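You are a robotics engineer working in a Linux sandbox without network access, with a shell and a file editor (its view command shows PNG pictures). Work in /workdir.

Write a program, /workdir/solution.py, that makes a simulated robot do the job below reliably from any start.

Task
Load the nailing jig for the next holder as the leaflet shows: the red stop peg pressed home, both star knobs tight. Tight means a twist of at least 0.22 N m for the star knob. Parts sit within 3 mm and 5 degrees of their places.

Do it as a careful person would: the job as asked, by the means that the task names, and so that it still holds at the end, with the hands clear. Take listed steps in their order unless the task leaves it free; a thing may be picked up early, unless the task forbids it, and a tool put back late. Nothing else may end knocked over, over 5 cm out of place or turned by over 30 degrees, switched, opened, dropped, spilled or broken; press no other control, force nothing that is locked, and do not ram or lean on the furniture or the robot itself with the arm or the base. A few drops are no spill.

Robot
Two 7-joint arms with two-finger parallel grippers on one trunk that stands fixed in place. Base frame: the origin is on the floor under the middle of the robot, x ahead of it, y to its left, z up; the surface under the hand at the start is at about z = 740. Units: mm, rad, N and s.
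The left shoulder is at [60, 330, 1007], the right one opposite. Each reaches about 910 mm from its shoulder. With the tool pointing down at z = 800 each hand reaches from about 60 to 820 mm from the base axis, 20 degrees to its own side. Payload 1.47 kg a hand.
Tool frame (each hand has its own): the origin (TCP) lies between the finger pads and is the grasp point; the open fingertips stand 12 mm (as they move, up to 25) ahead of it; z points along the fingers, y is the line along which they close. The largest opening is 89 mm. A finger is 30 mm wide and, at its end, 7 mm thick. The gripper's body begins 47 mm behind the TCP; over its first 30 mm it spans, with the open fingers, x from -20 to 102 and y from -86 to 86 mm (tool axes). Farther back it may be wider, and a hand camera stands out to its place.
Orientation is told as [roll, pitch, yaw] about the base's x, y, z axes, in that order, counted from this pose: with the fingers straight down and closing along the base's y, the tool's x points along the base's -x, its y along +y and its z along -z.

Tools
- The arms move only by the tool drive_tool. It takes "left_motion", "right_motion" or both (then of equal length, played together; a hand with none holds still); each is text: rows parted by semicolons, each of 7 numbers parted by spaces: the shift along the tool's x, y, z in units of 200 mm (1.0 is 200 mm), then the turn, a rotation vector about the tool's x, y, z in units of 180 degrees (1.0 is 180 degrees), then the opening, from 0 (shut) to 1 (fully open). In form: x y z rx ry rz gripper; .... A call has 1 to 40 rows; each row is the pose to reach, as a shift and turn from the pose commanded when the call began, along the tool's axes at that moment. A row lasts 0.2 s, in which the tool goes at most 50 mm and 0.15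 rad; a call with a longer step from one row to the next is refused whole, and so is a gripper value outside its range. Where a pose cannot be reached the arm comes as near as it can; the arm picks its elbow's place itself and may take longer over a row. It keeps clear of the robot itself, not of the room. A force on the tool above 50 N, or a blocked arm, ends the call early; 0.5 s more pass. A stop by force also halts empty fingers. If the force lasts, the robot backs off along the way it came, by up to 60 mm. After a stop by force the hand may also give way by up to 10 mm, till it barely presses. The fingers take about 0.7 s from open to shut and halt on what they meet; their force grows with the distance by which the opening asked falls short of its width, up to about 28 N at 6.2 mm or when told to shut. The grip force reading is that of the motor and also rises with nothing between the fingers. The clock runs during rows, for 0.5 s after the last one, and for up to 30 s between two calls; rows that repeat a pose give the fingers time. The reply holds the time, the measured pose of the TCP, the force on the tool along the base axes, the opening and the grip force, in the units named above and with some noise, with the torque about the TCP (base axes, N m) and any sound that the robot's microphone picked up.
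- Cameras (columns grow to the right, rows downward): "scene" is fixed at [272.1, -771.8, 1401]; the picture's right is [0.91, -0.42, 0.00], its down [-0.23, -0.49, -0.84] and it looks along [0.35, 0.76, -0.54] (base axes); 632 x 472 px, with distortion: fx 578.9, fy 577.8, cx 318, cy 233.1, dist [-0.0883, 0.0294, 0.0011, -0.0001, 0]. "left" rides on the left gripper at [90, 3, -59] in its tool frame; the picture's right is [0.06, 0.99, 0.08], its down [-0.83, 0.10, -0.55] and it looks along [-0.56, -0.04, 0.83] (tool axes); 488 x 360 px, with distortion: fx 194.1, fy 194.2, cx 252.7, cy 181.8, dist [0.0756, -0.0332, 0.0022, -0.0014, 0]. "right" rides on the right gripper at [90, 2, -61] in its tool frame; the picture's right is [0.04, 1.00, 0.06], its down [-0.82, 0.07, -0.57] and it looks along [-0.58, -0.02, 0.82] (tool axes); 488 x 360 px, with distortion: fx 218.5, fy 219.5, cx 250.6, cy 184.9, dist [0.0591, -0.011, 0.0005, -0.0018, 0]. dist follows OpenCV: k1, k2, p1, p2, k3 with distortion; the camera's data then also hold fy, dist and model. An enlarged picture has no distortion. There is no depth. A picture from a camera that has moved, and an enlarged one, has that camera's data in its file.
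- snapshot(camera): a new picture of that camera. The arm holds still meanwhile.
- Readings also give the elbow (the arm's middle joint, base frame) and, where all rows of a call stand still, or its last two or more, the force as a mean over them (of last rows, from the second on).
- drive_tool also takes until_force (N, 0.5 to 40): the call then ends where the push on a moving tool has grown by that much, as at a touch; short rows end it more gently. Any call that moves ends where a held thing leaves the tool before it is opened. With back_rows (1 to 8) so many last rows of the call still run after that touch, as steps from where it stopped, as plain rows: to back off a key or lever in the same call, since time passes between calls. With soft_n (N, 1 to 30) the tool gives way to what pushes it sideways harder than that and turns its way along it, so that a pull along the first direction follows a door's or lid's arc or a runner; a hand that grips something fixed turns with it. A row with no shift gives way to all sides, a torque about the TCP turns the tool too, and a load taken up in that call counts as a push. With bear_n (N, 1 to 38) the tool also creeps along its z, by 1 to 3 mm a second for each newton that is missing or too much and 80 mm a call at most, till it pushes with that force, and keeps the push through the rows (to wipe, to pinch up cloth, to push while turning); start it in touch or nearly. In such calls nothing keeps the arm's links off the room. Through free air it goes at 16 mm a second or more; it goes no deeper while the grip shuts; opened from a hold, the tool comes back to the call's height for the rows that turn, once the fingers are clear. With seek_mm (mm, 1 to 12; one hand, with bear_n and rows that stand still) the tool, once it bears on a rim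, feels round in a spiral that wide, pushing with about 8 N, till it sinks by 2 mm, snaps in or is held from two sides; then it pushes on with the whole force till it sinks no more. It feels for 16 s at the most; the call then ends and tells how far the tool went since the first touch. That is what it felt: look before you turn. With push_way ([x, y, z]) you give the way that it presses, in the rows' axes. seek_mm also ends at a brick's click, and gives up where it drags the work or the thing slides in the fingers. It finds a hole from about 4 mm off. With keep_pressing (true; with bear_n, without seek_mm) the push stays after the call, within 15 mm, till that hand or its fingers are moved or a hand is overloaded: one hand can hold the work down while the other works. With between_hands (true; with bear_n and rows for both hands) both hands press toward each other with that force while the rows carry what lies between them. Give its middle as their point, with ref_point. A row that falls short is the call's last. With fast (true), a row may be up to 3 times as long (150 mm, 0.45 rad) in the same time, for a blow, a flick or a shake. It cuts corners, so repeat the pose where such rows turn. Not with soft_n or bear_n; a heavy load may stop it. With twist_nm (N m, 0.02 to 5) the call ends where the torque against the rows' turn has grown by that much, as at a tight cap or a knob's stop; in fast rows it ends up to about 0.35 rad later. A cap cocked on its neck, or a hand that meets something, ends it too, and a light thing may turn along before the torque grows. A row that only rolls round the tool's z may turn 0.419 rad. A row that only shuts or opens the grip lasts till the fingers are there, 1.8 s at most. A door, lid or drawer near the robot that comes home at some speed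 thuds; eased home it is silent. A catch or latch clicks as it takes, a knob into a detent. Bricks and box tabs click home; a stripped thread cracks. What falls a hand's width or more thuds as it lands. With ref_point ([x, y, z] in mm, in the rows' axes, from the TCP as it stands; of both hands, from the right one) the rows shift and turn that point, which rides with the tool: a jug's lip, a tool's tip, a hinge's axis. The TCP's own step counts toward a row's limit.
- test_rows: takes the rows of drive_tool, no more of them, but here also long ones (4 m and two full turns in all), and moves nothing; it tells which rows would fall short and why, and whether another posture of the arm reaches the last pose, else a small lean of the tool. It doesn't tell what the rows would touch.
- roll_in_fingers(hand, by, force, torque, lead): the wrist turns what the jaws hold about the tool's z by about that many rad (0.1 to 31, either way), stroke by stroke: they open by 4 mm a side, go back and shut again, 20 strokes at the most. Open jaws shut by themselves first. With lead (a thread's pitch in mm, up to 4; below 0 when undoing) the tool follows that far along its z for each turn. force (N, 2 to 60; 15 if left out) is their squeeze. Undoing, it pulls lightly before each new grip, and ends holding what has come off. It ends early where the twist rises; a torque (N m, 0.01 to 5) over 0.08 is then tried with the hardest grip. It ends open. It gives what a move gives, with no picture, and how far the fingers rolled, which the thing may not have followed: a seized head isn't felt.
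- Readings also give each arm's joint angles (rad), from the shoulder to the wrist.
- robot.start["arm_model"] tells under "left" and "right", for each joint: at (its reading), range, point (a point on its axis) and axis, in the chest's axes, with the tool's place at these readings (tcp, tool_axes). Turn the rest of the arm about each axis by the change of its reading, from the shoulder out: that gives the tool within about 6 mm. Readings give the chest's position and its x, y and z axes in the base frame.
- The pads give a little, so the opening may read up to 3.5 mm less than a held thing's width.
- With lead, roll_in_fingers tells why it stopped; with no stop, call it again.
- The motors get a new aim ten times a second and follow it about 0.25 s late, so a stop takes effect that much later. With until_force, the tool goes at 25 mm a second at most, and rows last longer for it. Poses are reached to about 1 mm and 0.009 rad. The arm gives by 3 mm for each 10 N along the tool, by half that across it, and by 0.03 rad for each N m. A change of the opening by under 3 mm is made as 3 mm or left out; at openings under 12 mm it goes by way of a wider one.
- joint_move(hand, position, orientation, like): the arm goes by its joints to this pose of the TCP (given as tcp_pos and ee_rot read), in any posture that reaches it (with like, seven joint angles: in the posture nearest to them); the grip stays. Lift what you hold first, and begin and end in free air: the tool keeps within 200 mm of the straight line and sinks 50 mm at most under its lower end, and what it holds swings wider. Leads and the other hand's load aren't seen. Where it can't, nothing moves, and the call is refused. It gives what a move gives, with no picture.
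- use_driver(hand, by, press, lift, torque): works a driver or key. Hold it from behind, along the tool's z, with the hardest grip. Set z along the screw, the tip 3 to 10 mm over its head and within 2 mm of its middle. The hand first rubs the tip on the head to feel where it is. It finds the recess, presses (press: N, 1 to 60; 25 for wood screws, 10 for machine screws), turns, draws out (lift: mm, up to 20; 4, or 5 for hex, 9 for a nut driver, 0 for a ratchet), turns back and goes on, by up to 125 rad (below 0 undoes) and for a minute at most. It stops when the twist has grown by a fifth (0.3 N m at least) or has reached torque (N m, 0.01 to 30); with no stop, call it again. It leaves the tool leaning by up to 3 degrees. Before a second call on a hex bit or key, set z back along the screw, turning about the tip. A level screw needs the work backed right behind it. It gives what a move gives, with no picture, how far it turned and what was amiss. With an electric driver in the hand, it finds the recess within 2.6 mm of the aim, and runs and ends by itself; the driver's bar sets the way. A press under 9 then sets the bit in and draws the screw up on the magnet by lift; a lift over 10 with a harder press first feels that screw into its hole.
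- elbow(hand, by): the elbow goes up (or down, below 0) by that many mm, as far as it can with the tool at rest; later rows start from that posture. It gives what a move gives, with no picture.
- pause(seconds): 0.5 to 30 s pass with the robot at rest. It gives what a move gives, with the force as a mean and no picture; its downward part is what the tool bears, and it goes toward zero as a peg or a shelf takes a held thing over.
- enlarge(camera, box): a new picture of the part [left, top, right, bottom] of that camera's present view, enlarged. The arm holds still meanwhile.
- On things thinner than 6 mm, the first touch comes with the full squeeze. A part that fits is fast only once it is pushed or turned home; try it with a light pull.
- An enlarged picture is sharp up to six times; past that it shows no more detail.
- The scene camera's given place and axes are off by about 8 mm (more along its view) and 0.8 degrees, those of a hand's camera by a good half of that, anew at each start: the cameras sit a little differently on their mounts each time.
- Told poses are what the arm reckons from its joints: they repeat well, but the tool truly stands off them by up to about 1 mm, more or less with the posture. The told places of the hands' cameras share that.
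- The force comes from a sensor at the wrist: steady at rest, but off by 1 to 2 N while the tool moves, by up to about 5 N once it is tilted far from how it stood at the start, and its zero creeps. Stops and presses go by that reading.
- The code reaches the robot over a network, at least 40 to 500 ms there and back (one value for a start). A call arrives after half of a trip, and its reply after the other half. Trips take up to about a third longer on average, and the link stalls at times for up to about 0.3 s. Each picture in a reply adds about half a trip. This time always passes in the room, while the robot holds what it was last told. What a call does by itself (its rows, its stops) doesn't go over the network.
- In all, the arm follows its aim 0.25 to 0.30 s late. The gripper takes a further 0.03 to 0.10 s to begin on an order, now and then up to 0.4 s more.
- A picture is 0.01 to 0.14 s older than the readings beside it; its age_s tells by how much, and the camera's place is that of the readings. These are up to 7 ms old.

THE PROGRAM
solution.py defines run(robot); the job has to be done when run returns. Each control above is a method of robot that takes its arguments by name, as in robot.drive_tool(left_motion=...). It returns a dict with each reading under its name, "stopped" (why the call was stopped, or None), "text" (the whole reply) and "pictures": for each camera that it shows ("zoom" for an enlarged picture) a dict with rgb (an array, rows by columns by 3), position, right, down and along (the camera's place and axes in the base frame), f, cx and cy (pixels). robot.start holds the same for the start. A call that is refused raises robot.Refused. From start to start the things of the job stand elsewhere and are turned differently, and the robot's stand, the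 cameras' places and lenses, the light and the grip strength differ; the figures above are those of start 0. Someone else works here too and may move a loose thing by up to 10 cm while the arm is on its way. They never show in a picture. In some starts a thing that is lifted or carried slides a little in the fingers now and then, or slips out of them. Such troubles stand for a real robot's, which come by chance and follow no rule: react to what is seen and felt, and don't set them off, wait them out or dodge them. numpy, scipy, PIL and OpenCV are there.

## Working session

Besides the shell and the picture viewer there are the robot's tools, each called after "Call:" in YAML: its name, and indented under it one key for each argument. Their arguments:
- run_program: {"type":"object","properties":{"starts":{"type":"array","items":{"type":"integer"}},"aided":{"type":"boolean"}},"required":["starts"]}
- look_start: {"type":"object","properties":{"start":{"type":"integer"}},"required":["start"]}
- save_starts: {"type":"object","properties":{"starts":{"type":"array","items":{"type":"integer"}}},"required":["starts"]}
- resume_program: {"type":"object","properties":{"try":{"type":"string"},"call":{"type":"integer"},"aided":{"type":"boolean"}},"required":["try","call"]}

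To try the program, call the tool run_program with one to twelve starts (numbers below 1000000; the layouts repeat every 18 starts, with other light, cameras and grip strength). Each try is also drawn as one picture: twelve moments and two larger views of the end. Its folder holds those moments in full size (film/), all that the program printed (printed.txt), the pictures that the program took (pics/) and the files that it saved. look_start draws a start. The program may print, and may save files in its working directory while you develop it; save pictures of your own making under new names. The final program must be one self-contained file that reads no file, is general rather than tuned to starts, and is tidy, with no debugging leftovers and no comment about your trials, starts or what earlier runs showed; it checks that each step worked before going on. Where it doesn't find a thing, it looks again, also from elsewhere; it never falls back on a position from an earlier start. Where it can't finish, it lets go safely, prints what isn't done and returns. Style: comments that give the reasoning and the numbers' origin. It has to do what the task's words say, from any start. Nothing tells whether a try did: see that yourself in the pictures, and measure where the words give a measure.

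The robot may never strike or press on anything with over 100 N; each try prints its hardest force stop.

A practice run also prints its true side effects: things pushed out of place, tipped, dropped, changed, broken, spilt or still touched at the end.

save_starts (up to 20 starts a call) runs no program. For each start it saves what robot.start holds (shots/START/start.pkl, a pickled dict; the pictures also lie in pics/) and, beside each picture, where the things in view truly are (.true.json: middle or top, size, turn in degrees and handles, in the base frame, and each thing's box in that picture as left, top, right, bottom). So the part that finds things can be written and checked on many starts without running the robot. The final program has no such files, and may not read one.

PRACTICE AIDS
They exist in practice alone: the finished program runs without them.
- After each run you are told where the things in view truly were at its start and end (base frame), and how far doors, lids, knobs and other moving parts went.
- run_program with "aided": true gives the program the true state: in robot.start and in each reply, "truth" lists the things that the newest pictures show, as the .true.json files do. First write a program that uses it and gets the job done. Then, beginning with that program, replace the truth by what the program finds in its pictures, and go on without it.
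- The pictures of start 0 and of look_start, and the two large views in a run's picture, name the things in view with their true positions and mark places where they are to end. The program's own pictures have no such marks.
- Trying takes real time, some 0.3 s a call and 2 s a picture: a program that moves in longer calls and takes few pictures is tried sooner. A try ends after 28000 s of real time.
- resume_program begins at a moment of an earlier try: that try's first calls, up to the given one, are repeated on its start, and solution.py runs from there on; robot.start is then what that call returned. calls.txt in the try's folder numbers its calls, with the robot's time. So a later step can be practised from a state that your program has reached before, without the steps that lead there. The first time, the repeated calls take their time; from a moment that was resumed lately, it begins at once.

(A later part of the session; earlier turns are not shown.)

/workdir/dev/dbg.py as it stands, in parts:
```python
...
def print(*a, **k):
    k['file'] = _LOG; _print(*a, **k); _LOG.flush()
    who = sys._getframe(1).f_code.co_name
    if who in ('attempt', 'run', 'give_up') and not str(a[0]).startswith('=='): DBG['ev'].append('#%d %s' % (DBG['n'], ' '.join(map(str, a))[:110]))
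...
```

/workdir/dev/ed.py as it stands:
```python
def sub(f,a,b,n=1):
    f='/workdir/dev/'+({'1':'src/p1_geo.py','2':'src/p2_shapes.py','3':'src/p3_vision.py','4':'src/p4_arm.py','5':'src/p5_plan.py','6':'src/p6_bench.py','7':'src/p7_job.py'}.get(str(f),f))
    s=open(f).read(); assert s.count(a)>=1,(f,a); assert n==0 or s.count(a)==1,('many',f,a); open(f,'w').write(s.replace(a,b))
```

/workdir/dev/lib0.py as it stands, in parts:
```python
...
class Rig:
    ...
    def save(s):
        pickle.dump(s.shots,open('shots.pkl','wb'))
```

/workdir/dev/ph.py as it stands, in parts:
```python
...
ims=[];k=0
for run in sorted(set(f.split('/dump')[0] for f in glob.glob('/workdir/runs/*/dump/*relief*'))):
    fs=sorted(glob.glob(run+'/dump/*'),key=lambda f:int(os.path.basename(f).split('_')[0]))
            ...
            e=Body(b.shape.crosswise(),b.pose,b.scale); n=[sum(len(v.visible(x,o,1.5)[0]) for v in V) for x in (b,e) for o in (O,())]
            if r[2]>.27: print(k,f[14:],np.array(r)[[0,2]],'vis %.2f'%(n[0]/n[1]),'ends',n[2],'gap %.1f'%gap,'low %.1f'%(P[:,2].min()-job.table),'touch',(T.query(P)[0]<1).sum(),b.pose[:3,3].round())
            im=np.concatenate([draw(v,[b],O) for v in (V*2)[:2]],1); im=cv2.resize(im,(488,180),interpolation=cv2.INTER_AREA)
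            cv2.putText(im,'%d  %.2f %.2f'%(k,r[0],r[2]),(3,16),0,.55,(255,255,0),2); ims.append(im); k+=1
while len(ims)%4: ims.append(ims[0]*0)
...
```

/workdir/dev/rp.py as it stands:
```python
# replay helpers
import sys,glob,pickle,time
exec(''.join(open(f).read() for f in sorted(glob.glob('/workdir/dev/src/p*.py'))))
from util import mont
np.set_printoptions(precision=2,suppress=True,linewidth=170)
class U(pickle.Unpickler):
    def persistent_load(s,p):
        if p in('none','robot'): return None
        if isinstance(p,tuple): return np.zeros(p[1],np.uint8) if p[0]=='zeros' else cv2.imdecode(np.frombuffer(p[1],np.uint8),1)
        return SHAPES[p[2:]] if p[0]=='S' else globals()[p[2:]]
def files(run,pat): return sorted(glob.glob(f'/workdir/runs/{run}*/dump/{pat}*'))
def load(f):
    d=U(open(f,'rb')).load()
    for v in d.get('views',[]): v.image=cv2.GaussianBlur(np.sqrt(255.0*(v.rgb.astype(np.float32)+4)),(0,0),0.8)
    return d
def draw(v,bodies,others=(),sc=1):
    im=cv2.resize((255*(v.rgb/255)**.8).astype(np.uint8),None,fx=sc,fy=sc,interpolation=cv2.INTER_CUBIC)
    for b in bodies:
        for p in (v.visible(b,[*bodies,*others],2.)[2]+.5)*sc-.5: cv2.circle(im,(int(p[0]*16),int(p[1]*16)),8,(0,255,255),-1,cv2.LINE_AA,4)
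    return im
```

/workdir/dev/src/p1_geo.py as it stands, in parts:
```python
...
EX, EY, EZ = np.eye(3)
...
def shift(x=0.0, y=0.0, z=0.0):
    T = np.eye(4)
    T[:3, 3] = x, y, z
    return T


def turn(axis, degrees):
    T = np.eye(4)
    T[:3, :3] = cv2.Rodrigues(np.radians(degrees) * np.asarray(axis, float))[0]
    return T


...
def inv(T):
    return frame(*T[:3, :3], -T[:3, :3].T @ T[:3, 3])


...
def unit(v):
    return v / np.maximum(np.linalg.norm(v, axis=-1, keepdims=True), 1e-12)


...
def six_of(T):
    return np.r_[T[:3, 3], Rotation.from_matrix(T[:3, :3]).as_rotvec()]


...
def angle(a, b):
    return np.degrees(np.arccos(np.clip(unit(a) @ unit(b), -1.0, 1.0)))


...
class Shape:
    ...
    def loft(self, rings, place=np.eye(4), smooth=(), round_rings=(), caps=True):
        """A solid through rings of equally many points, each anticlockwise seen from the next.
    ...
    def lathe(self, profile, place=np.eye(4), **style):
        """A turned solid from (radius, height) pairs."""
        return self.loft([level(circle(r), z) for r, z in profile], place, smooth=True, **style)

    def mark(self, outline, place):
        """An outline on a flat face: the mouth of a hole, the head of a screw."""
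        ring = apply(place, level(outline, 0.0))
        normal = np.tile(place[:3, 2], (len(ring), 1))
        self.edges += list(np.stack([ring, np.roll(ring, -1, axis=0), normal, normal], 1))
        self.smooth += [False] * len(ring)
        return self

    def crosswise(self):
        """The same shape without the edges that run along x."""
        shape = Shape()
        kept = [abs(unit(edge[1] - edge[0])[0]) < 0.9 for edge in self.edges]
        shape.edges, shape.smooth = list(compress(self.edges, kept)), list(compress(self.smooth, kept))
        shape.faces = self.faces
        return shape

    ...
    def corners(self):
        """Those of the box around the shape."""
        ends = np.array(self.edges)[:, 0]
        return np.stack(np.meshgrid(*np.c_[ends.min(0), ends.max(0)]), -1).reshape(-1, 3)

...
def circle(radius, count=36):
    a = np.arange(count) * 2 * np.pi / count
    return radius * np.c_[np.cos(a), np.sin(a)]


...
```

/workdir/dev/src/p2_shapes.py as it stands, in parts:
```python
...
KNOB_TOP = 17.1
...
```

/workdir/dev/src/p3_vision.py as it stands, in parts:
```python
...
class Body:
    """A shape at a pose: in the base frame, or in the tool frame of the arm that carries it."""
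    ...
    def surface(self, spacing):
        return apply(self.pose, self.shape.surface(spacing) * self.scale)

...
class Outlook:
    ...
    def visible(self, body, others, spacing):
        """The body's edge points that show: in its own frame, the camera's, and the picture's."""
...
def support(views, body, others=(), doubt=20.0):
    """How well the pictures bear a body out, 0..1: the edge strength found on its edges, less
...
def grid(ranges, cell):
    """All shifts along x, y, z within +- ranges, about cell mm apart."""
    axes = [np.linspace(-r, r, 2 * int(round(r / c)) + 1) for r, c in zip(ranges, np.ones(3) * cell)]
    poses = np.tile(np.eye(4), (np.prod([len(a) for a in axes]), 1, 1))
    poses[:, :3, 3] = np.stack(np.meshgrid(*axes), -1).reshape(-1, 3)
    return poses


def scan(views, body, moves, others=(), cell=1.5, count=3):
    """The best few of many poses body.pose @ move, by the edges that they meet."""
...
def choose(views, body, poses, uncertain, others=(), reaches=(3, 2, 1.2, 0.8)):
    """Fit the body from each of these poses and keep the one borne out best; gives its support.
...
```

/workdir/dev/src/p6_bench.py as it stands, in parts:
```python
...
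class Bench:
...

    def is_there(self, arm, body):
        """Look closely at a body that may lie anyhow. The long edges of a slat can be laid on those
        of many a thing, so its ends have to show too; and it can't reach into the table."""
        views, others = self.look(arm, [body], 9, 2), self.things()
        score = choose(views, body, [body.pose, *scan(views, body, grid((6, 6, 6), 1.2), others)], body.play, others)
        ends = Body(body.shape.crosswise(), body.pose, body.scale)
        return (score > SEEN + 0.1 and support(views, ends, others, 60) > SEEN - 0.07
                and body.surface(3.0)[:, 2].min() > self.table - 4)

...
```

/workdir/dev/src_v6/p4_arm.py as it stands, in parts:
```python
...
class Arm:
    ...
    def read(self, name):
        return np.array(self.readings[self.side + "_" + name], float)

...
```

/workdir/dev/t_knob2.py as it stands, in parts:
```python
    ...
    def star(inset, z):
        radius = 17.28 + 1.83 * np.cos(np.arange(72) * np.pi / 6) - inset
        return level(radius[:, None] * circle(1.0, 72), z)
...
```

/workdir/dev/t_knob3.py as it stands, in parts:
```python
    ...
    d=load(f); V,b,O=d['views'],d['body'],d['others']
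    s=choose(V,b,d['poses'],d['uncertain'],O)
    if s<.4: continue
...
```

```bash
cd /workdir/dev; cp -r src src_v7; cat > e.py <<'EOF'
from ed import sub
sub(2,'''    shape = Shape().loft([star(0, 6.9), star(0, KNOB_TOP - 1.2), star(0.88, KNOB_TOP)],
                         smooth=True, round_rings=(1,))
    top = shift(0, 0, KNOB_TOP)
    shape.rivals = [turn(EZ, yaw) @ side for side in (np.eye(4), top @ turn(EX, 180))
                    for yaw in range(0, 60, 10)][1:]
    return shape.lathe([(9.0, 0), (9.0, 6.9)]).mark(circle(4.28), top).mark(circle(4.28), turn(EX, 180))
''','''    rings = [star(0.88, HUB_HIGH), star(0, HUB_HIGH + 1.2), star(0, KNOB_TOP - 1.2), star(0.88, KNOB_TOP)]
    shape = Shape().loft(rings, smooth=True, round_rings=(1, 2))
    shape.lathe([(HUB_WIDE / 2, 0), (HUB_WIDE / 2, HUB_HIGH)])
    # Black on black, the hub hardly shows; the hole tells which side is up, and counts threefold.
    for end in (shift(0, 0, KNOB_TOP), turn(EX, 180)) * 3:
        shape.mark(circle(4.28), end)
    # Turned over, it may lie on the same spot, or with its star in the same place.
    sides = [np.eye(4)] + [shift(0, 0, z) @ turn(EX, 180) for z in (KNOB_TOP, KNOB_TOP + HUB_HIGH)]
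    shape.rivals = [turn(EZ, yaw) @ side for side in sides for yaw in range(0, 60, 10)][1:]
    return shape
''')
sub(2,"KNOB_TOP = 17.1\n","KNOB_TOP, HUB_HIGH, HUB_WIDE = 17.1, 6.0, 17.2\n")
sub(5,"yield 4, below @ shift(0, 0, -3.6), 18 * s","yield 4, below @ shift(0, 0, 1.7 - HUB_HIGH * s), HUB_WIDE * s")
sub(1,'''def angle(a, b):
    return np.degrees(np.arccos(np.clip(unit(a) @ unit(b), -1.0, 1.0)))
''','''def angle(a, b):
    return np.degrees(np.arccos(np.clip(unit(a) @ unit(b), -1.0, 1.0)))


def levelled(pose):
    """The pose, turned by the least that makes one of its axes plumb."""
    up = max(np.r_[pose[:3, :3].T, -pose[:3, :3].T], key=itemgetter(2))
    return pose @ turn(unit(np.cross(up, EZ)) @ pose[:3, :3], angle(up, EZ))
''')
sub(5,'''        up = max(np.r_[pose[:3, :3].T, -pose[:3, :3].T], key=itemgetter(2))
        flat = pose @ turn(unit(np.cross(up, EZ)) @ pose[:3, :3], angle(up, EZ))
''','''        flat = levelled(pose)
''')
EOF
python e.py; cat > ph2.py <<'EOF'
exec(open('rp.py').read())
import re,os
from PIL import Image
ims=[];k=0
for run in sorted(set(f.split('/dump')[0] for f in glob.glob('/workdir/runs/*/dump/*relief*')))[int(sys.argv[1])::2]:
    fs=sorted(glob.glob(run+'/dump/*'),key=lambda f:int(os.path.basename(f).split('_')[0]))
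    last=None
    for f in fs:
        n=int(os.path.basename(f).split('_')[0])
        if 'relief' in f: last=(n,f); continue
        if last and ('sight' in f and n-last[0]<=2 or 'is_there' in f):
            last=(n,last[1])
            try: d=load(f)
            except Exception as e: continue
            views,body,others=d['views'],d['body'],d['others']; body.pose=p0=d['poses'][0]
            t=time.time()
            length = np.ptp(body.shape.corners()[:, 0]) / 5; poses=[]
            for pose, yaw in product((body.pose, levelled(body.pose)), (0, 180)):
                body.pose = pose @ turn(EZ, yaw)
                poses += [body.pose, *scan(views, body, grid((length, 6, 6), 1.2), others, count=2)]
            s=choose(views,body,poses,d['uncertain'],others)
            if s<.35: continue
            job=load(last[1])['job']
            P=body.surface(2.0); T=cKDTree(np.concatenate([o.surface(1.5) for o in others]))
            gap=min(P[:,2].min()-job.table,T.query(P)[0].min())
            e=Body(body.shape.crosswise(),body.pose,body.scale); n=[sum(len(v.visible(body,o,1.5)[0]) for v in views) for o in (others,())]
            se=support(views,e,others,60)
            print(k,f[14:],'s %.2f ends %.2f'%(s,se),'vis %.2f'%(n[0]/n[1]),'gap %.1f'%gap,'low %.1f'%(P[:,2].min()-job.table),'touch',(T.query(P)[0]<1).sum(),body.pose[:3,3].round(),'mv %.0f %.0f'%(np.linalg.norm(six_of(inv(p0)@body.pose)[:3]),np.degrees(np.linalg.norm(six_of(inv(p0)@body.pose)[3:]))),'t%.0f'%(time.time()-t),flush=True)
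            im=np.concatenate([draw(v,[body],others) for v in (views*2)[:2]],1); im=cv2.resize(im,(488,180),interpolation=cv2.INTER_AREA)
            cv2.putText(im,'%d  %.2f %.2f'%(k,s,se),(3,16),0,.55,(255,255,0),2); ims.append(im); k+=1
while len(ims)%4: ims.append(ims[0]*0)
M=np.concatenate([np.concatenate(ims[i:i+4],1) for i in range(0,len(ims),4)])
for j in range(0,len(M),1440): Image.fromarray(M[j:j+1440]).save('ph%s_%d.png'%(sys.argv[1],j//1440))
EOF
(OMP_NUM_THREADS=1 python ph2.py 0 > ph_0.txt 2>&1 &) ; OMP_NUM_THREADS=1 timeout 560 python ph2.py 1 > ph_1.txt 2>&1; cat ph_0.txt ph_1.txt
```

```text
0 019_start17/dump/091_sight_core.pkl s 0.48 ends 0.15 vis 1.00 gap 0.6 low 0.6 touch 0 [ 559. -230.  739.] mv 25 1 t1
1 021_start13/dump/174_sight_side.pkl s 0.73 ends 0.51 vis 0.63 gap 0.2 low 5.8 touch 96 [646. 222. 780.] mv 1 1 t1
2 021_start13/dump/270_sight_side.pkl s 0.73 ends 0.42 vis 0.63 gap 0.2 low 4.4 touch 80 [685. 238. 780.] mv 1 1 t1
3 021_start13/dump/369_sight_face.pkl s 0.47 ends 0.15 vis 0.77 gap -15.2 low -15.2 touch 121 [607. 192. 802.] mv 26 1 t1
4 021_start13/dump/417_sight_face.pkl s 0.49 ends 0.05 vis 0.72 gap 0.1 low 0.7 touch 133 [599. 210. 800.] mv 5 2 t1
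5 021_start13/dump/499_sight_peg.pkl s 0.56 ends 0.52 vis 0.97 gap 0.1 low 11.6 touch 17 [508.  59. 769.] mv 11 180 t1
6 021_start13/dump/588_sight_guide.pkl s 0.75 ends 0.72 vis 1.00 gap -0.1 low -0.1 touch 0 [ 671. -344.  745.] mv 1 0 t1
7 021_start13/dump/649_sight_knob.pkl s 0.88 ends 0.74 vis 1.00 gap 1.1 low 1.1 touch 0 [506. -51. 745.] mv 0 2 t3
8 021_start13/dump/722_sight_knob.pkl s 0.82 ends 0.69 vis 1.00 gap 0.7 low 0.7 touch 0 [ 467. -167.  746.] mv 1 2 t3
9 021_start2/dump/072_sight_core.pkl s 0.75 ends 0.69 vis 1.00 gap -0.5 low -0.5 touch 0 [ 506. -231.  744.] mv 0 0 t1
10 021_start2/dump/137_sight_side.pkl s 0.80 ends 0.32 vis 0.63 gap 0.2 low 2.1 touch 117 [538. 293. 774.] mv 6 2 t1
11 021_start2/dump/210_sight_side.pkl s 0.64 ends 0.39 vis 1.00 gap 1.6 low 25.1 touch 0 [557. 293. 773.] mv 2 1 t1
12 021_start2/dump/272_sight_side.pkl s 0.79 ends 0.37 vis 1.00 gap 0.8 low 24.0 touch 138 [557. 294. 772.] mv 1 0 t1
13 021_start2/dump/287_sight_side.pkl s 0.82 ends 0.43 vis 1.00 gap 0.7 low 23.9 touch 305 [557. 294. 772.] mv 2 1 t1
14 021_start2/dump/302_sight_side.pkl s 0.81 ends 0.45 vis 1.00 gap 0.7 low 23.9 touch 241 [557. 294. 772.] mv 1 1 t1
15 021_start2/dump/317_sight_side.pkl s 0.79 ends 0.39 vis 1.00 gap 0.9 low 24.1 touch 66 [557. 294. 772.] mv 1 1 t1
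16 021_start2/dump/332_sight_side.pkl s 0.82 ends 0.42 vis 1.00 gap 0.6 low 23.8 touch 930 [557. 294. 772.] mv 1 0 t1
17 023_start1/dump/200_sight_side.pkl s 0.87 ends 0.55 vis 0.91 gap -0.7 low -0.7 touch 118 [675. 337. 756.] mv 1 1 t1
18 023_start1/dump/221_sight_side.pkl s 0.81 ends 0.54 vis 0.46 gap -0.0 low -0.0 touch 323 [677. 337. 746.] mv 2 3 t1
19 023_start1/dump/236_sight_side.pkl s 0.78 ends 0.51 vis 0.46 gap -0.1 low -0.1 touch 286 [677. 337. 746.] mv 2 1 t1
20 023_start1/dump/251_sight_side.pkl s 0.78 ends 0.50 vis 0.46 gap -0.2 low -0.2 touch 292 [677. 337. 746.] mv 1 0 t1
21 023_start1/dump/266_sight_side.pkl s 0.81 ends 0.53 vis 0.46 gap 0.0 low 0.0 touch 250 [677. 337. 746.] mv 2 2 t1
22 025_start1/dump/221_sight_side.pkl s 0.80 ends 0.55 vis 0.46 gap 0.1 low 0.1 touch 206 [677. 337. 747.] mv 4 3 t1
23 025_start1/dump/243_sight_side.pkl s 0.78 ends 0.56 vis 0.71 gap -0.1 low -0.1 touch 68 [665. 378. 746.] mv 1 0 t1
24 025_start1/dump/259_sight_side.pkl s 0.79 ends 0.54 vis 0.74 gap -0.2 low -0.2 touch 65 [665. 379. 746.] mv 1 0 t1
25 025_start1/dump/278_sight_side.pkl s 0.76 ends 0.47 vis 0.75 gap -0.5 low -0.5 touch 64 [665. 379. 746.] mv 1 0 t1
26 025_start1/dump/300_sight_side.pkl s 0.76 ends 0.46 vis 0.83 gap 0.3 low 0.5 touch 34 [654. 407. 746.] mv 1 0 t1
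27 025_start1/dump/320_sight_side.pkl s 0.77 ends 0.55 vis 0.82 gap -0.6 low -0.6 touch 36 [654. 407. 745.] mv 1 1 t1
28 027_start27/dump/247_sight_peg.pkl s 0.71 ends 0.65 vis 1.00 gap 1.1 low 1.1 touch 0 [ 458. -251.  753.] mv 1 0 t0
29 027_start31/dump/229_sight_face.pkl s 0.68 ends 0.49 vis 1.00 gap 0.0 low 0.0 touch 0 [ 490. -304.  748.] mv 0 0 t1
30 027_start37/dump/083_sight_core.pkl s 0.66 ends 0.62 vis 1.00 gap 0.0 low 0.0 touch 0 [ 572. -244.  742.] mv 5 0 t1
31 028_start48/dump/178_sight_face.pkl s 0.70 ends 0.52 vis 0.65 gap 0.2 low 5.2 touch 114 [559. 233. 779.] mv 1 0 t1
32 030_start50/dump/107_sight_side.pkl s 0.47 ends 0.09 vis 0.92 gap 1.5 low 1.8 touch 0 [756. 107. 776.] mv 0 0 t1
33 030_start50/dump/247_sight_side.pkl s 0.37 ends 0.08 vis 0.97 gap 0.2 low 21.2 touch 237 [629. 260. 789.] mv 0 4 t1
34 030_start50/dump/271_sight_side.pkl s 0.45 ends 0.04 vis 1.00 gap 4.8 low 4.8 touch 0 [854. 283. 778.] mv 1 0 t1
35 030_start50/dump/273_sight_side.pkl s 0.80 ends 0.41 vis 0.31 gap 0.1 low 0.6 touch 1733 [570. 325. 780.] mv 12 174 t1
36 030_start50/dump/312_sight_side.pkl s 0.58 ends 0.06 vis 0.58 gap -4.8 low -4.8 touch 988 [569. 348. 782.] mv 24 179 t1
37 030_start50/dump/364_sight_side.pkl s 0.84 ends 0.58 vis 1.00 gap -1.6 low -1.6 touch 0 [ 491. -301.  775.] mv 1 1 t1
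38 030_start50/dump/387_sight_side.pkl s 0.89 ends 0.53 vis 0.63 gap 0.1 low 1.2 touch 117 [569. 316. 777.] mv 17 0 t1
39 030_start50/dump/422_sight_side.pkl s 0.56 ends 0.12 vis 0.76 gap -4.0 low -4.0 touch 144 [572. 276. 786.] mv 13 180 t1
40 030_start50/dump/435_sight_side.pkl s 0.46 ends 0.07 vis 0.70 gap -4.8 low -4.8 touch 172 [563. 354. 781.] mv 12 180 t1
41 030_start50/dump/613_sight_side.pkl s 0.36 ends 0.07 vis 1.00 gap -2.1 low -2.1 touch 0 [ 480. -453.  779.] mv 0 180 t1
42 030_start50/dump/626_sight_side.pkl s 0.47 ends 0.11 vis 1.00 gap 28.4 low 28.4 touch 0 [ 477. -536.  786.] mv 7 3 t1
43 030_start50/dump/655_sight_side.pkl s 0.48 ends 0.09 vis 1.00 gap 29.9 low 29.9 touch 0 [ 479. -554.  786.] mv 25 2 t0
44 030_start50/dump/737_sight_side.pkl s 0.46 ends 0.25 vis 1.00 gap 33.7 low 33.7 touch 0 [ 474. -506.  789.] mv 14 4 t1
45 030_start50/dump/762_sight_side.pkl s 0.37 ends 0.07 vis 1.00 gap -1.6 low -1.6 touch 0 [ 490. -452.  781.] mv 6 180 t1
46 030_start50/dump/893_sight_side.pkl s 0.40 ends 0.03 vis 0.83 gap 0.0 low 45.2 touch 375 [689.  70. 824.] mv 2 0 t1
47 030_start50/dump/906_sight_side.pkl s 0.72 ends 0.03 vis 0.43 gap 0.1 low 8.7 touch 225 [623. 146. 761.] mv 1 16 t1
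48 030_start50/dump/932_sight_side.pkl s 0.41 ends 0.02 vis 0.37 gap 0.1 low 0.7 touch 556 [645.  67. 780.] mv 20 0 t1
49 030_start50/dump/980_sight_side.pkl s 0.48 ends 0.16 vis 1.00 gap 7.7 low 7.7 touch 0 [802. 101. 761.] mv 1 2 t1
50 030_start50/dump/1063_sight_side.pkl s 0.50 ends 0.21 vis 0.71 gap -0.1 low -0.1 touch 126 [566. 358. 783.] mv 8 179 t1
51 030_start50/dump/1183_sight_side.pkl s 0.36 ends 0.25 vis 1.00 gap -3.5 low -3.5 touch 0 [ 513. -447.  777.] mv 31 180 t1
52 030_start50/dump/1217_sight_side.pkl s 0.45 ends 0.11 vis 1.00 gap 30.7 low 30.7 touch 0 [ 478. -552.  787.] mv 22 2 t1
53 030_start50/dump/1244_sight_side.pkl s 0.45 ends 0.25 vis 0.75 gap 0.1 low 2.4 touch 186 [657. 199. 760.] mv 16 1 t1
54 030_start50/dump/1426_sight_side.pkl s 0.56 ends 0.32 vis 1.00 gap -11.2 low -11.2 touch 0 [ 500. -454.  784.] mv 14 180 t1
55 030_start50/dump/1456_sight_side.pkl s 0.47 ends 0.13 vis 1.00 gap 29.1 low 29.1 touch 0 [ 477. -533.  785.] mv 4 3 t1
56 030_start50/dump/1583_sight_side.pkl s 0.59 ends 0.14 vis 0.52 gap -2.0 low -2.0 touch 898 [628.  55. 776.] mv 4 27 t1
57 030_start50/dump/1693_sight_side.pkl s 0.45 ends 0.14 vis 1.00 gap -1.9 low -1.9 touch 0 [847. 321. 772.] mv 2 0 t1
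58 030_start50/dump/1825_sight_side.pkl s 0.48 ends 0.17 vis 1.00 gap -0.2 low -0.2 touch 0 [ 386. -444.  768.] mv 8 4 t1
59 030_start55/dump/211_sight_face.pkl s 0.74 ends 0.41 vis 1.00 gap -0.4 low -0.4 touch 0 [ 491. -300.  742.] mv 1 0 t1
60 030_start55/dump/239_sight_face.pkl s 0.59 ends 0.43 vis 1.00 gap -0.0 low -0.0 touch 0 [ 547. -244.  743.] mv 1 0 t1
61 030_start55/dump/359_sight_guide.pkl s 0.71 ends 0.72 vis 1.00 gap -0.6 low -0.6 touch 0 [ 707. -210.  739.] mv 1 0 t1
62 031_start44/dump/079_is_there_core.pkl s 0.70 ends 0.62 vis 1.00 gap -0.1 low -0.1 touch 0 [ 515. -227.  780.] mv 0 0 t1
63 031_start44/dump/146_is_there_side.pkl s 0.49 ends 0.04 vis 0.73 gap 0.1 low 30.8 touch 337 [679.  -3. 810.] mv 8 180 t1
64 031_start44/dump/159_is_there_side.pkl s 0.55 ends 0.02 vis 0.69 gap 0.1 low 40.4 touch 262 [677. -10. 812.] mv 2 1 t1
65 031_start44/dump/172_is_there_side.pkl s 0.57 ends 0.06 vis 0.82 gap 0.1 low 42.3 touch 440 [644.   6. 813.] mv 19 0 t1
66 031_start44/dump/198_is_there_side.pkl s 0.77 ends 0.52 vis 0.72 gap 0.1 low 44.5 touch 318 [676.  15. 817.] mv 1 1 t1
67 031_start44/dump/300_is_there_side.pkl s 0.79 ends 0.44 vis 1.00 gap -0.7 low -0.7 touch 0 [480. -47. 759.] mv 3 4 t1
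68 031_start44/dump/334_is_there_side.pkl s 0.75 ends 0.44 vis 1.00 gap 0.5 low 0.5 touch 0 [473. -62. 753.] mv 1 3 t1
69 031_start44/dump/359_is_there_side.pkl s 0.60 ends 0.45 vis 1.00 gap 0.2 low 0.2 touch 0 [473. -62. 752.] mv 1 3 t1
70 031_start44/dump/384_is_there_side.pkl s 0.59 ends 0.40 vis 1.00 gap 0.1 low 0.1 touch 0 [473. -62. 752.] mv 1 3 t1
71 031_start49/dump/083_is_there_core.pkl s 0.35 ends 0.09 vis 1.00 gap 0.2 low 3.7 touch 18 [ 478. -208.  748.] mv 23 4 t1
72 031_start49/dump/234_is_there_side.pkl s 0.81 ends 0.51 vis 0.84 gap 0.2 low 16.7 touch 230 [588. -44. 790.] mv 0 1 t1
73 031_start49/dump/445_is_there_guide.pkl s 0.64 ends 0.70 vis 1.00 gap 0.1 low 103.1 touch 99 [628. -81. 854.] mv 20 1 t1
74 031_start49/dump/699_is_there_face.pkl s 0.69 ends 0.23 vis 1.00 gap 2.4 low 107.8 touch 0 [627. -63. 861.] mv 1 1 t1
75 031_start49/dump/712_is_there_face.pkl s 0.44 ends 0.05 vis 0.94 gap 0.1 low 96.2 touch 92 [632. -54. 852.] mv 27 0 t1
76 031_start49/dump/753_is_there_face.pkl s 0.72 ends 0.33 vis 0.94 gap 0.2 low 99.5 touch 88 [629. -61. 857.] mv 4 2 t1
77 031_start56/dump/292_is_there_guide.pkl s 0.73 ends 0.69 vis 1.00 gap 0.3 low 97.3 touch 159 [611. -14. 843.] mv 0 0 t1
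78 031_start56/dump/404_is_there_knob.pkl s 0.68 ends 0.55 vis 1.00 gap 0.2 low 19.4 touch 64 [590. 280. 766.] mv 0 180 t3
79 031_start56/dump/482_is_there_knob.pkl s 0.78 ends 0.65 vis 1.00 gap 1.7 low 19.1 touch 0 [ 652. -106.  762.] mv 1 2 t3
0 021_start1/dump/072_sight_core.pkl s 0.81 ends 0.75 vis 1.00 gap 0.1 low 0.1 touch 0 [ 550. -206.  742.] mv 1 1 t1
1 021_start1/dump/138_sight_side.pkl s 0.85 ends 0.60 vis 1.00 gap 0.1 low 0.4 touch 97 [668. 332. 759.] mv 0 0 t1
2 021_start1/dump/160_sight_side.pkl s 0.73 ends 0.52 vis 1.00 gap 0.2 low 0.4 touch 150 [668. 332. 758.] mv 0 0 t1
3 021_start1/dump/175_sight_side.pkl s 0.85 ends 0.60 vis 1.00 gap 0.1 low 0.1 touch 105 [668. 332. 758.] mv 0 2 t1
4 021_start1/dump/190_sight_side.pkl s 0.82 ends 0.58 vis 1.00 gap 0.0 low 0.7 touch 143 [667. 332. 758.] mv 4 0 t1
5 021_start1/dump/205_sight_side.pkl s 0.82 ends 0.52 vis 1.00 gap -0.7 low -0.7 touch 119 [668. 332. 758.] mv 0 2 t1
6 021_start16/dump/082_sight_core.pkl s 0.69 ends 0.69 vis 1.00 gap -0.0 low -0.0 touch 0 [ 576. -201.  742.] mv 1 0 t1
7 021_start16/dump/191_sight_side.pkl s 0.49 ends 0.22 vis 1.00 gap 7.6 low 7.6 touch 0 [898. 154. 772.] mv 18 0 t1
8 022_start1/dump/138_sight_side.pkl s 0.76 ends 0.63 vis 1.00 gap 0.1 low 0.3 touch 90 [668. 332. 758.] mv 1 0 t1
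9 022_start1/dump/201_sight_side.pkl s 0.83 ends 0.57 vis 1.00 gap -0.5 low -0.5 touch 119 [667. 332. 759.] mv 1 0 t1
10 022_start1/dump/234_sight_side.pkl s 0.84 ends 0.56 vis 1.00 gap 0.1 low 0.6 touch 87 [667. 331. 759.] mv 1 0 t1
11 022_start1/dump/267_sight_side.pkl s 0.84 ends 0.58 vis 1.00 gap 0.2 low 0.2 touch 119 [667. 331. 759.] mv 0 0 t1
12 022_start1/dump/300_sight_side.pkl s 0.84 ends 0.60 vis 1.00 gap 0.1 low 0.6 touch 127 [666. 331. 759.] mv 0 0 t1
13 022_start1/dump/333_sight_side.pkl s 0.77 ends 0.56 vis 1.00 gap 0.1 low 0.2 touch 160 [666. 331. 758.] mv 0 0 t1
14 024_start2/dump/272_sight_side.pkl s 0.82 ends 0.45 vis 1.00 gap 0.4 low 23.4 touch 1613 [557. 294. 771.] mv 1 0 t1
15 024_start2/dump/287_sight_side.pkl s 0.81 ends 0.39 vis 1.00 gap 0.7 low 23.9 touch 373 [557. 294. 772.] mv 1 1 t1
16 024_start2/dump/308_sight_side.pkl s 0.78 ends 0.33 vis 1.00 gap 0.7 low 23.9 touch 438 [566. 223. 772.] mv 1 0 t1
17 026_start25/dump/358_sight_knob.pkl s 0.80 ends 0.69 vis 1.00 gap 1.7 low 1.7 touch 0 [490. -94. 746.] mv 0 2 t3
18 027_start29/dump/218_sight_face.pkl s 0.48 ends 0.35 vis 0.81 gap 0.2 low 8.4 touch 141 [553. 259. 791.] mv 30 1 t1
19 027_start29/dump/244_sight_face.pkl s 0.47 ends 0.10 vis 0.97 gap 0.2 low 7.4 touch 40 [563. 229. 807.] mv 7 0 t1
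20 027_start29/dump/265_sight_face.pkl s 0.62 ends 0.57 vis 0.81 gap 0.0 low 6.9 touch 153 [556. 260. 788.] mv 1 0 t1
21 027_start35/dump/213_sight_face.pkl s 0.74 ends 0.51 vis 1.00 gap -1.9 low -1.9 touch 0 [ 490. -299.  745.] mv 1 3 t1
22 028_start36/dump/080_sight_core.pkl s 0.73 ends 0.80 vis 1.00 gap 1.4 low 1.4 touch 0 [ 569. -261.  739.] mv 3 2 t1
23 028_start36/dump/177_sight_side.pkl s 0.83 ends 0.45 vis 0.63 gap 0.2 low 5.9 touch 88 [617. 276. 773.] mv 3 6 t1
24 028_start36/dump/285_sight_face.pkl s 0.62 ends 0.42 vis 1.00 gap 0.3 low 0.3 touch 0 [ 490. -300.  743.] mv 0 1 t1
25 028_start36/dump/312_sight_face.pkl s 0.63 ends 0.45 vis 1.00 gap 0.3 low 0.3 touch 0 [ 493. -306.  743.] mv 0 0 t1
26 029_start27/dump/321_sight_peg.pkl s 0.70 ends 0.63 vis 0.96 gap 0.1 low 0.1 touch 13 [528. -25. 753.] mv 0 0 t0
27 029_start27/dump/358_sight_peg.pkl s 0.77 ends 0.68 vis 1.00 gap 0.3 low 0.3 touch 0 [ 548. -261.  753.] mv 1 1 t0
28 030_start51/dump/121_sight_side.pkl s 0.68 ends 0.37 vis 0.90 gap -6.7 low -6.7 touch 66 [753.  33. 771.] mv 2 180 t1
29 030_start51/dump/134_sight_side.pkl s 0.67 ends 0.25 vis 0.60 gap 0.1 low 0.6 touch 228 [623. -17. 780.] mv 14 177 t1
30 030_start51/dump/163_sight_side.pkl s 0.51 ends 0.08 vis 0.52 gap 0.2 low 23.1 touch 473 [718. -25. 790.] mv 1 2 t1
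31 030_start51/dump/208_sight_side.pkl s 0.40 ends 0.21 vis 0.75 gap 0.1 low 9.5 touch 520 [ 663. -174.  761.] mv 9 16 t1
32 030_start51/dump/250_sight_side.pkl s 0.67 ends 0.22 vis 0.60 gap -1.1 low -1.1 touch 600 [625. -17. 777.] mv 1 16 t1
33 030_start51/dump/264_sight_side.pkl s 0.58 ends 0.10 vis 1.00 gap -7.2 low -7.2 touch 0 [688. 246. 784.] mv 1 1 t1
34 030_start51/dump/374_sight_side.pkl s 0.74 ends 0.36 vis 0.94 gap -8.1 low -8.1 touch 574 [678. 242. 782.] mv 16 1 t1
35 030_start51/dump/389_sight_side.pkl s 0.53 ends 0.22 vis 1.00 gap 34.1 low 34.1 touch 0 [647. 279. 811.] mv 13 168 t1
36 030_start51/dump/454_sight_side.pkl s 0.48 ends 0.16 vis 1.00 gap 38.1 low 45.3 touch 0 [621. 263. 820.] mv 2 179 t1
37 030_start51/dump/478_sight_side.pkl s 0.71 ends 0.03 vis 0.46 gap 0.1 low 4.2 touch 562 [688. -44. 777.] mv 8 0 t0
38 030_start51/dump/505_sight_side.pkl s 0.41 ends 0.22 vis 0.73 gap -1.3 low -1.3 touch 201 [ 653. -176.  750.] mv 14 16 t1
39 030_start51/dump/518_sight_side.pkl s 0.66 ends 0.25 vis 0.60 gap 0.1 low 0.8 touch 204 [623. -17. 780.] mv 2 20 t1
40 030_start51/dump/544_sight_side.pkl s 0.66 ends 0.19 vis 0.60 gap -1.0 low -1.0 touch 708 [625. -17. 777.] mv 13 14 t1
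41 030_start51/dump/644_sight_side.pkl s 0.49 ends 0.10 vis 1.00 gap 7.9 low 12.9 touch 0 [ 649. -314.  765.] mv 7 10 t1
42 030_start51/dump/708_sight_side.pkl s 0.52 ends 0.16 vis 1.00 gap -0.1 low -0.1 touch 272 [ 682. -282.  765.] mv 0 5 t1
43 030_start51/dump/759_sight_side.pkl s 0.80 ends 0.45 vis 1.00 gap 0.9 low 0.9 touch 0 [489. 312. 776.] mv 21 1 t1
44 031_start39/dump/153_is_there_side.pkl s 0.72 ends 0.23 vis 1.00 gap 0.8 low 4.3 touch 2 [569.  23. 775.] mv 1 2 t1
45 031_start39/dump/166_is_there_side.pkl s 0.64 ends 0.26 vis 1.00 gap 2.6 low 2.6 touch 0 [569.  24. 775.] mv 1 0 t1
46 031_start39/dump/203_is_there_side.pkl s 0.74 ends 0.39 vis 1.00 gap 0.1 low 0.6 touch 59 [570.  24. 772.] mv 13 1 t1
47 031_start39/dump/216_is_there_side.pkl s 0.56 ends 0.01 vis 0.94 gap -9.3 low -9.3 touch 30 [563.  12. 763.] mv 3 0 t1
48 031_start39/dump/242_is_there_side.pkl s 0.93 ends 0.44 vis 0.49 gap -3.8 low -3.8 touch 987 [673. 118. 738.] mv 8 2 t1
49 031_start39/dump/243_is_there_side.pkl s 0.56 ends 0.07 vis 0.76 gap -1.1 low -1.1 touch 195 [586. 326. 767.] mv 19 1 t1
50 031_start39/dump/257_is_there_side.pkl s 0.79 ends 0.39 vis 1.00 gap 2.0 low 3.9 touch 0 [567.  23. 775.] mv 16 2 t1
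51 031_start39/dump/259_is_there_side.pkl s 0.42 ends 0.03 vis 1.00 gap 13.7 low 13.7 touch 0 [ 377. -126.  758.] mv 0 0 t1
52 031_start39/dump/273_is_there_side.pkl s 0.93 ends 0.40 vis 0.67 gap -0.6 low -0.6 touch 586 [672. 335. 743.] mv 7 1 t1
53 031_start39/dump/299_is_there_side.pkl s 0.80 ends 0.43 vis 0.70 gap 0.2 low 3.1 touch 156 [673. 294. 770.] mv 11 1 t1
54 031_start39/dump/358_is_there_side.pkl s 0.36 ends 0.12 vis 0.57 gap 0.1 low 5.5 touch 150 [715.  88. 746.] mv 0 0 t0
55 031_start39/dump/395_is_there_side.pkl s 0.76 ends 0.04 vis 0.30 gap 0.1 low 0.7 touch 749 [661. 119. 747.] mv 3 0 t0
56 031_start39/dump/408_is_there_side.pkl s 0.66 ends 0.30 vis 1.00 gap 2.0 low 2.0 touch 0 [569.  24. 775.] mv 1 1 t1
57 031_start39/dump/517_is_there_face.pkl s 0.72 ends 0.60 vis 1.00 gap 0.1 low 3.4 touch 336 [560. -10. 752.] mv 1 0 t1
58 031_start39/dump/659_is_there_guide.pkl s 0.87 ends 0.79 vis 1.00 gap -0.4 low -0.4 touch 13 [489. -68. 745.] mv 0 3 t1
59 031_start45/dump/096_is_there_core.pkl s 0.57 ends 0.72 vis 1.00 gap 0.2 low 19.3 touch 67 [661. -89. 817.] mv 1 0 t1
60 031_start45/dump/274_is_there_face.pkl s 0.64 ends 0.45 vis 0.96 gap 0.1 low 59.6 touch 93 [642. -65. 846.] mv 1 0 t1
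61 031_start45/dump/459_is_there_knob.pkl s 0.42 ends 0.14 vis 0.09 gap -11.0 low -11.0 touch 42 [734. 264. 756.] mv 21 180 t2
62 031_start45/dump/471_is_there_knob.pkl s 0.66 ends 0.52 vis 1.00 gap 0.4 low 3.2 touch 10 [766. 230. 770.] mv 3 1 t2
63 031_start45/dump/557_is_there_knob.pkl s 0.45 ends 0.24 vis 0.78 gap 0.1 low 0.5 touch 62 [723. 225. 765.] mv 9 180 t2
64 031_start45/dump/581_is_there_knob.pkl s 0.64 ends 0.50 vis 1.00 gap 0.1 low 0.1 touch 18 [767. 231. 768.] mv 1 1 t3
65 031_start45/dump/594_is_there_knob.pkl s 0.75 ends 0.54 vis 0.60 gap -0.7 low -0.7 touch 11 [769. 231. 767.] mv 1 170 t2
66 031_start45/dump/609_is_there_knob.pkl s 0.39 ends 0.20 vis 0.08 gap -10.4 low -10.4 touch 95 [692. 157. 744.] mv 20 180 t2
67 031_start45/dump/623_is_there_knob.pkl s 0.37 ends 0.02 vis 0.04 gap -9.9 low -9.9 touch 81 [682. 120. 742.] mv 20 180 t2
68 031_start45/dump/624_is_there_knob.pkl s 0.57 ends 0.39 vis 0.53 gap -1.5 low -1.5 touch 79 [695. 153. 762.] mv 1 1 t2
69 031_start45/dump/638_is_there_knob.pkl s 0.53 ends 0.42 vis 1.00 gap -1.5 low -1.5 touch 14 [768. 231. 766.] mv 1 130 t3
70 031_start45/dump/639_is_there_knob.pkl s 0.40 ends 0.07 vis 0.13 gap -10.9 low -10.9 touch 76 [615. 121. 752.] mv 8 170 t2
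71 031_start45/dump/640_is_there_knob.pkl s 0.35 ends 0.01 vis 0.11 gap -6.5 low -6.5 touch 64 [683. 102. 761.] mv 1 10 t2
72 031_start45/dump/652_is_there_knob.pkl s 0.40 ends 0.27 vis 0.86 gap -0.7 low -0.7 touch 87 [745. 239. 757.] mv 25 179 t2
73 031_start45/dump/666_is_there_knob.pkl s 0.67 ends 0.55 vis 0.99 gap -2.6 low -2.6 touch 23 [769. 233. 765.] mv 4 1 t3
74 031_start45/dump/694_is_there_knob.pkl s 0.54 ends 0.33 vis 0.66 gap -2.1 low -2.1 touch 67 [624. 239. 762.] mv 1 150 t2
75 031_start45/dump/695_is_there_knob.pkl s 0.39 ends 0.12 vis 0.10 gap -3.0 low -3.0 touch 70 [687. 116. 764.] mv 17 180 t2
76 031_start45/dump/707_is_there_knob.pkl s 0.37 ends 0.21 vis 0.16 gap -9.1 low -9.1 touch 57 [702. 208. 753.] mv 23 180 t2
77 031_start45/dump/732_is_there_knob.pkl s 0.61 ends 0.48 vis 1.00 gap 0.2 low 2.1 touch 13 [766. 230. 770.] mv 1 20 t2
78 031_start45/dump/733_is_there_knob.pkl s 0.39 ends 0.22 vis 0.10 gap -11.9 low -11.9 touch 109 [713. 242. 751.] mv 24 173 t2
79 031_start45/dump/745_is_there_knob.pkl s 0.74 ends 0.49 vis 0.55 gap -0.9 low -0.9 touch 16 [769. 231. 767.] mv 3 171 t2
80 031_start45/dump/759_is_there_knob.pkl s 0.40 ends 0.36 vis 1.00 gap 2.5 low 6.1 touch 0 [767. 229. 771.] mv 8 170 t2
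81 031_start45/dump/772_is_there_knob.pkl s 0.43 ends 0.32 vis 1.00 gap -2.1 low -2.1 touch 15 [768. 232. 765.] mv 1 1 t2
82 031_start45/dump/773_is_there_knob.pkl s 0.67 ends 0.46 vis 0.49 gap -0.2 low -0.2 touch 52 [675. 104. 763.] mv 4 130 t2
83 031_start45/dump/787_is_there_knob.pkl s 0.63 ends 0.55 vis 0.99 gap -2.0 low -2.0 touch 19 [769. 233. 766.] mv 5 180 t2
84 031_start45/dump/814_is_there_knob.pkl s 0.45 ends 0.37 vis 1.00 gap -0.7 low -0.7 touch 11 [768. 230. 767.] mv 0 130 t2
85 031_start45/dump/815_is_there_knob.pkl s 0.47 ends 0.19 vis 0.06 gap -12.0 low -12.0 touch 85 [683. 108. 746.] mv 9 0 t2
86 031_start45/dump/852_is_there_knob.pkl s 0.62 ends 0.50 vis 1.00 gap -0.1 low -0.1 touch 16 [767. 231. 768.] mv 1 2 t2
87 031_start45/dump/853_is_there_knob.pkl s 0.50 ends 0.09 vis 0.11 gap -8.3 low -8.3 touch 72 [733. 229. 759.] mv 3 130 t2
88 031_start45/dump/865_is_there_knob.pkl s 0.48 ends 0.34 vis 0.41 gap -3.7 low -3.7 touch 42 [751. 238. 751.] mv 24 180 t2
89 031_start51/dump/179_is_there_side.pkl s 0.70 ends 0.18 vis 0.94 gap -2.0 low -2.0 touch 781 [ 691. -333.  750.] mv 7 10 t1
90 031_start51/dump/295_is_there_side.pkl s 0.79 ends 0.54 vis 1.00 gap 5.3 low 5.3 touch 0 [487. 293. 776.] mv 0 0 t1
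91 031_start51/dump/501_is_there_peg.pkl s 0.71 ends 0.66 vis 1.00 gap 0.1 low 17.0 touch 44 [612. -66. 777.] mv 0 1 t0
92 031_start51/dump/616_is_there_knob.pkl s 0.76 ends 0.60 vis 1.00 gap 4.9 low 4.9 touch 0 [650. 137. 752.] mv 0 179 t3
93 031_start57/dump/209_is_there_face.pkl s 0.61 ends 0.54 vis 0.98 gap -1.1 low -1.1 touch 37 [548.  10. 774.] mv 3 1 t1
94 031_start57/dump/292_is_there_face.pkl s 0.84 ends 0.60 vis 1.00 gap -1.6 low -1.6 touch 0 [ 491. -299.  772.] mv 1 0 t1
95 031_start57/dump/374_is_there_peg.pkl s 0.73 ends 0.67 vis 1.00 gap 0.1 low 16.9 touch 34 [595.  39. 763.] mv 9 7 t0
96 031_start57/dump/389_is_there_peg.pkl s 0.70 ends 0.65 vis 1.00 gap 0.4 low 17.2 touch 45 [595.  38. 763.] mv 4 180 t0
97 031_start57/dump/627_is_there_knob.pkl s 0.45 ends 0.16 vis 0.05 gap -8.7 low -8.7 touch 63 [594. 268. 746.] mv 7 0 t2
98 031_start57/dump/628_is_there_knob.pkl s 0.55 ends 0.10 vis 0.10 gap -8.3 low -8.3 touch 106 [628. 298. 736.] mv 23 180 t2
99 031_start57/dump/641_is_there_knob.pkl s 0.52 ends 0.40 vis 1.00 gap 14.4 low 14.4 touch 0 [415.  14. 766.] mv 23 180 t3
100 031_start57/dump/642_is_there_knob.pkl s 0.62 ends 0.42 vis 1.00 gap 16.3 low 16.3 touch 0 [ 390. -188.  765.] mv 1 0 t3
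101 031_start57/dump/676_is_there_knob.pkl s 0.80 ends 0.64 vis 1.00 gap 2.1 low 2.1 touch 0 [ 597. -178.  734.] mv 3 11 t3
102 031_start57/dump/904_is_there_knob.pkl s 0.37 ends 0.18 vis 0.31 gap -4.0 low -4.0 touch 95 [684. 319. 752.] mv 9 30 t2
103 031_start57/dump/939_is_there_knob.pkl s 0.51 ends 0.25 vis 0.05 gap 0.3 low 2.6 touch 31 [679. 243. 753.] mv 8 180 t3
104 031_start57/dump/951_is_there_knob.pkl s 0.42 ends 0.21 vis 0.12 gap -11.0 low -11.0 touch 98 [683. 282. 739.] mv 26 180 t2
105 031_start57/dump/952_is_there_knob.pkl s 0.39 ends 0.20 vis 0.21 gap -9.1 low -9.1 touch 64 [678. 317. 743.] mv 5 28 t2
106 031_start57/dump/990_is_there_knob.pkl s 0.58 ends 0.44 vis 1.00 gap 4.1 low 4.1 touch 0 [420.  25. 756.] mv 10 50 t3
107 031_start57/dump/1029_is_there_knob.pkl s 0.45 ends 0.34 vis 0.33 gap -6.1 low -6.1 touch 118 [566. 115. 736.] mv 22 180 t3
108 031_start57/dump/1030_is_there_knob.pkl s 0.52 ends 0.37 vis 0.70 gap -5.1 low -5.1 touch 147 [581.  67. 752.] mv 7 30 t3
109 031_start57/dump/1104_is_there_knob.pkl s 0.43 ends 0.05 vis 0.11 gap -6.8 low -6.8 touch 89 [663. 128. 743.] mv 24 180 t2
110 031_start57/dump/1129_is_there_knob.pkl s 0.57 ends 0.42 vis 1.00 gap 1.4 low 1.4 touch 0 [386. -59. 752.] mv 9 180 t3
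111 031_start57/dump/1130_is_there_knob.pkl s 0.51 ends 0.41 vis 1.00 gap -1.3 low -1.3 touch 0 [417.  29. 753.] mv 23 180 t2
112 031_start57/dump/1202_is_there_knob.pkl s 0.47 ends 0.34 vis 0.66 gap 0.2 low 3.6 touch 92 [563. 258. 752.] mv 24 180 t2
113 031_start57/dump/1239_is_there_knob.pkl s 0.49 ends 0.21 vis 0.06 gap 0.2 low 2.8 touch 37 [676. 252. 737.] mv 22 180 t2
114 031_start57/dump/1264_is_there_knob.pkl s 0.67 ends 0.56 vis 0.94 gap -5.1 low -5.1 touch 100 [515.  97. 752.] mv 4 50 t3
115 031_start57/dump/1289_is_there_knob.pkl s 0.55 ends 0.38 vis 1.00 gap -1.6 low -1.6 touch 0 [386. -55. 749.] mv 7 0 t3
116 031_start57/dump/1399_is_there_knob.pkl s 0.61 ends 0.47 vis 0.72 gap -7.8 low -7.8 touch 162 [520.  87. 747.] mv 0 2 t2
117 031_start57/dump/1436_is_there_knob.pkl s 0.87 ends 0.60 vis 0.59 gap -8.7 low -8.7 touch 114 [730. 116. 734.] mv 6 180 t2
118 031_start57/dump/1519_is_there_knob.pkl s 0.52 ends 0.23 vis 0.08 gap -10.7 low -10.7 touch 65 [600. 253. 745.] mv 9 130 t2
119 031_start57/dump/1520_is_there_knob.pkl s 0.50 ends 0.28 vis 0.15 gap -9.3 low -9.3 touch 73 [644. 282. 746.] mv 4 150 t2
```

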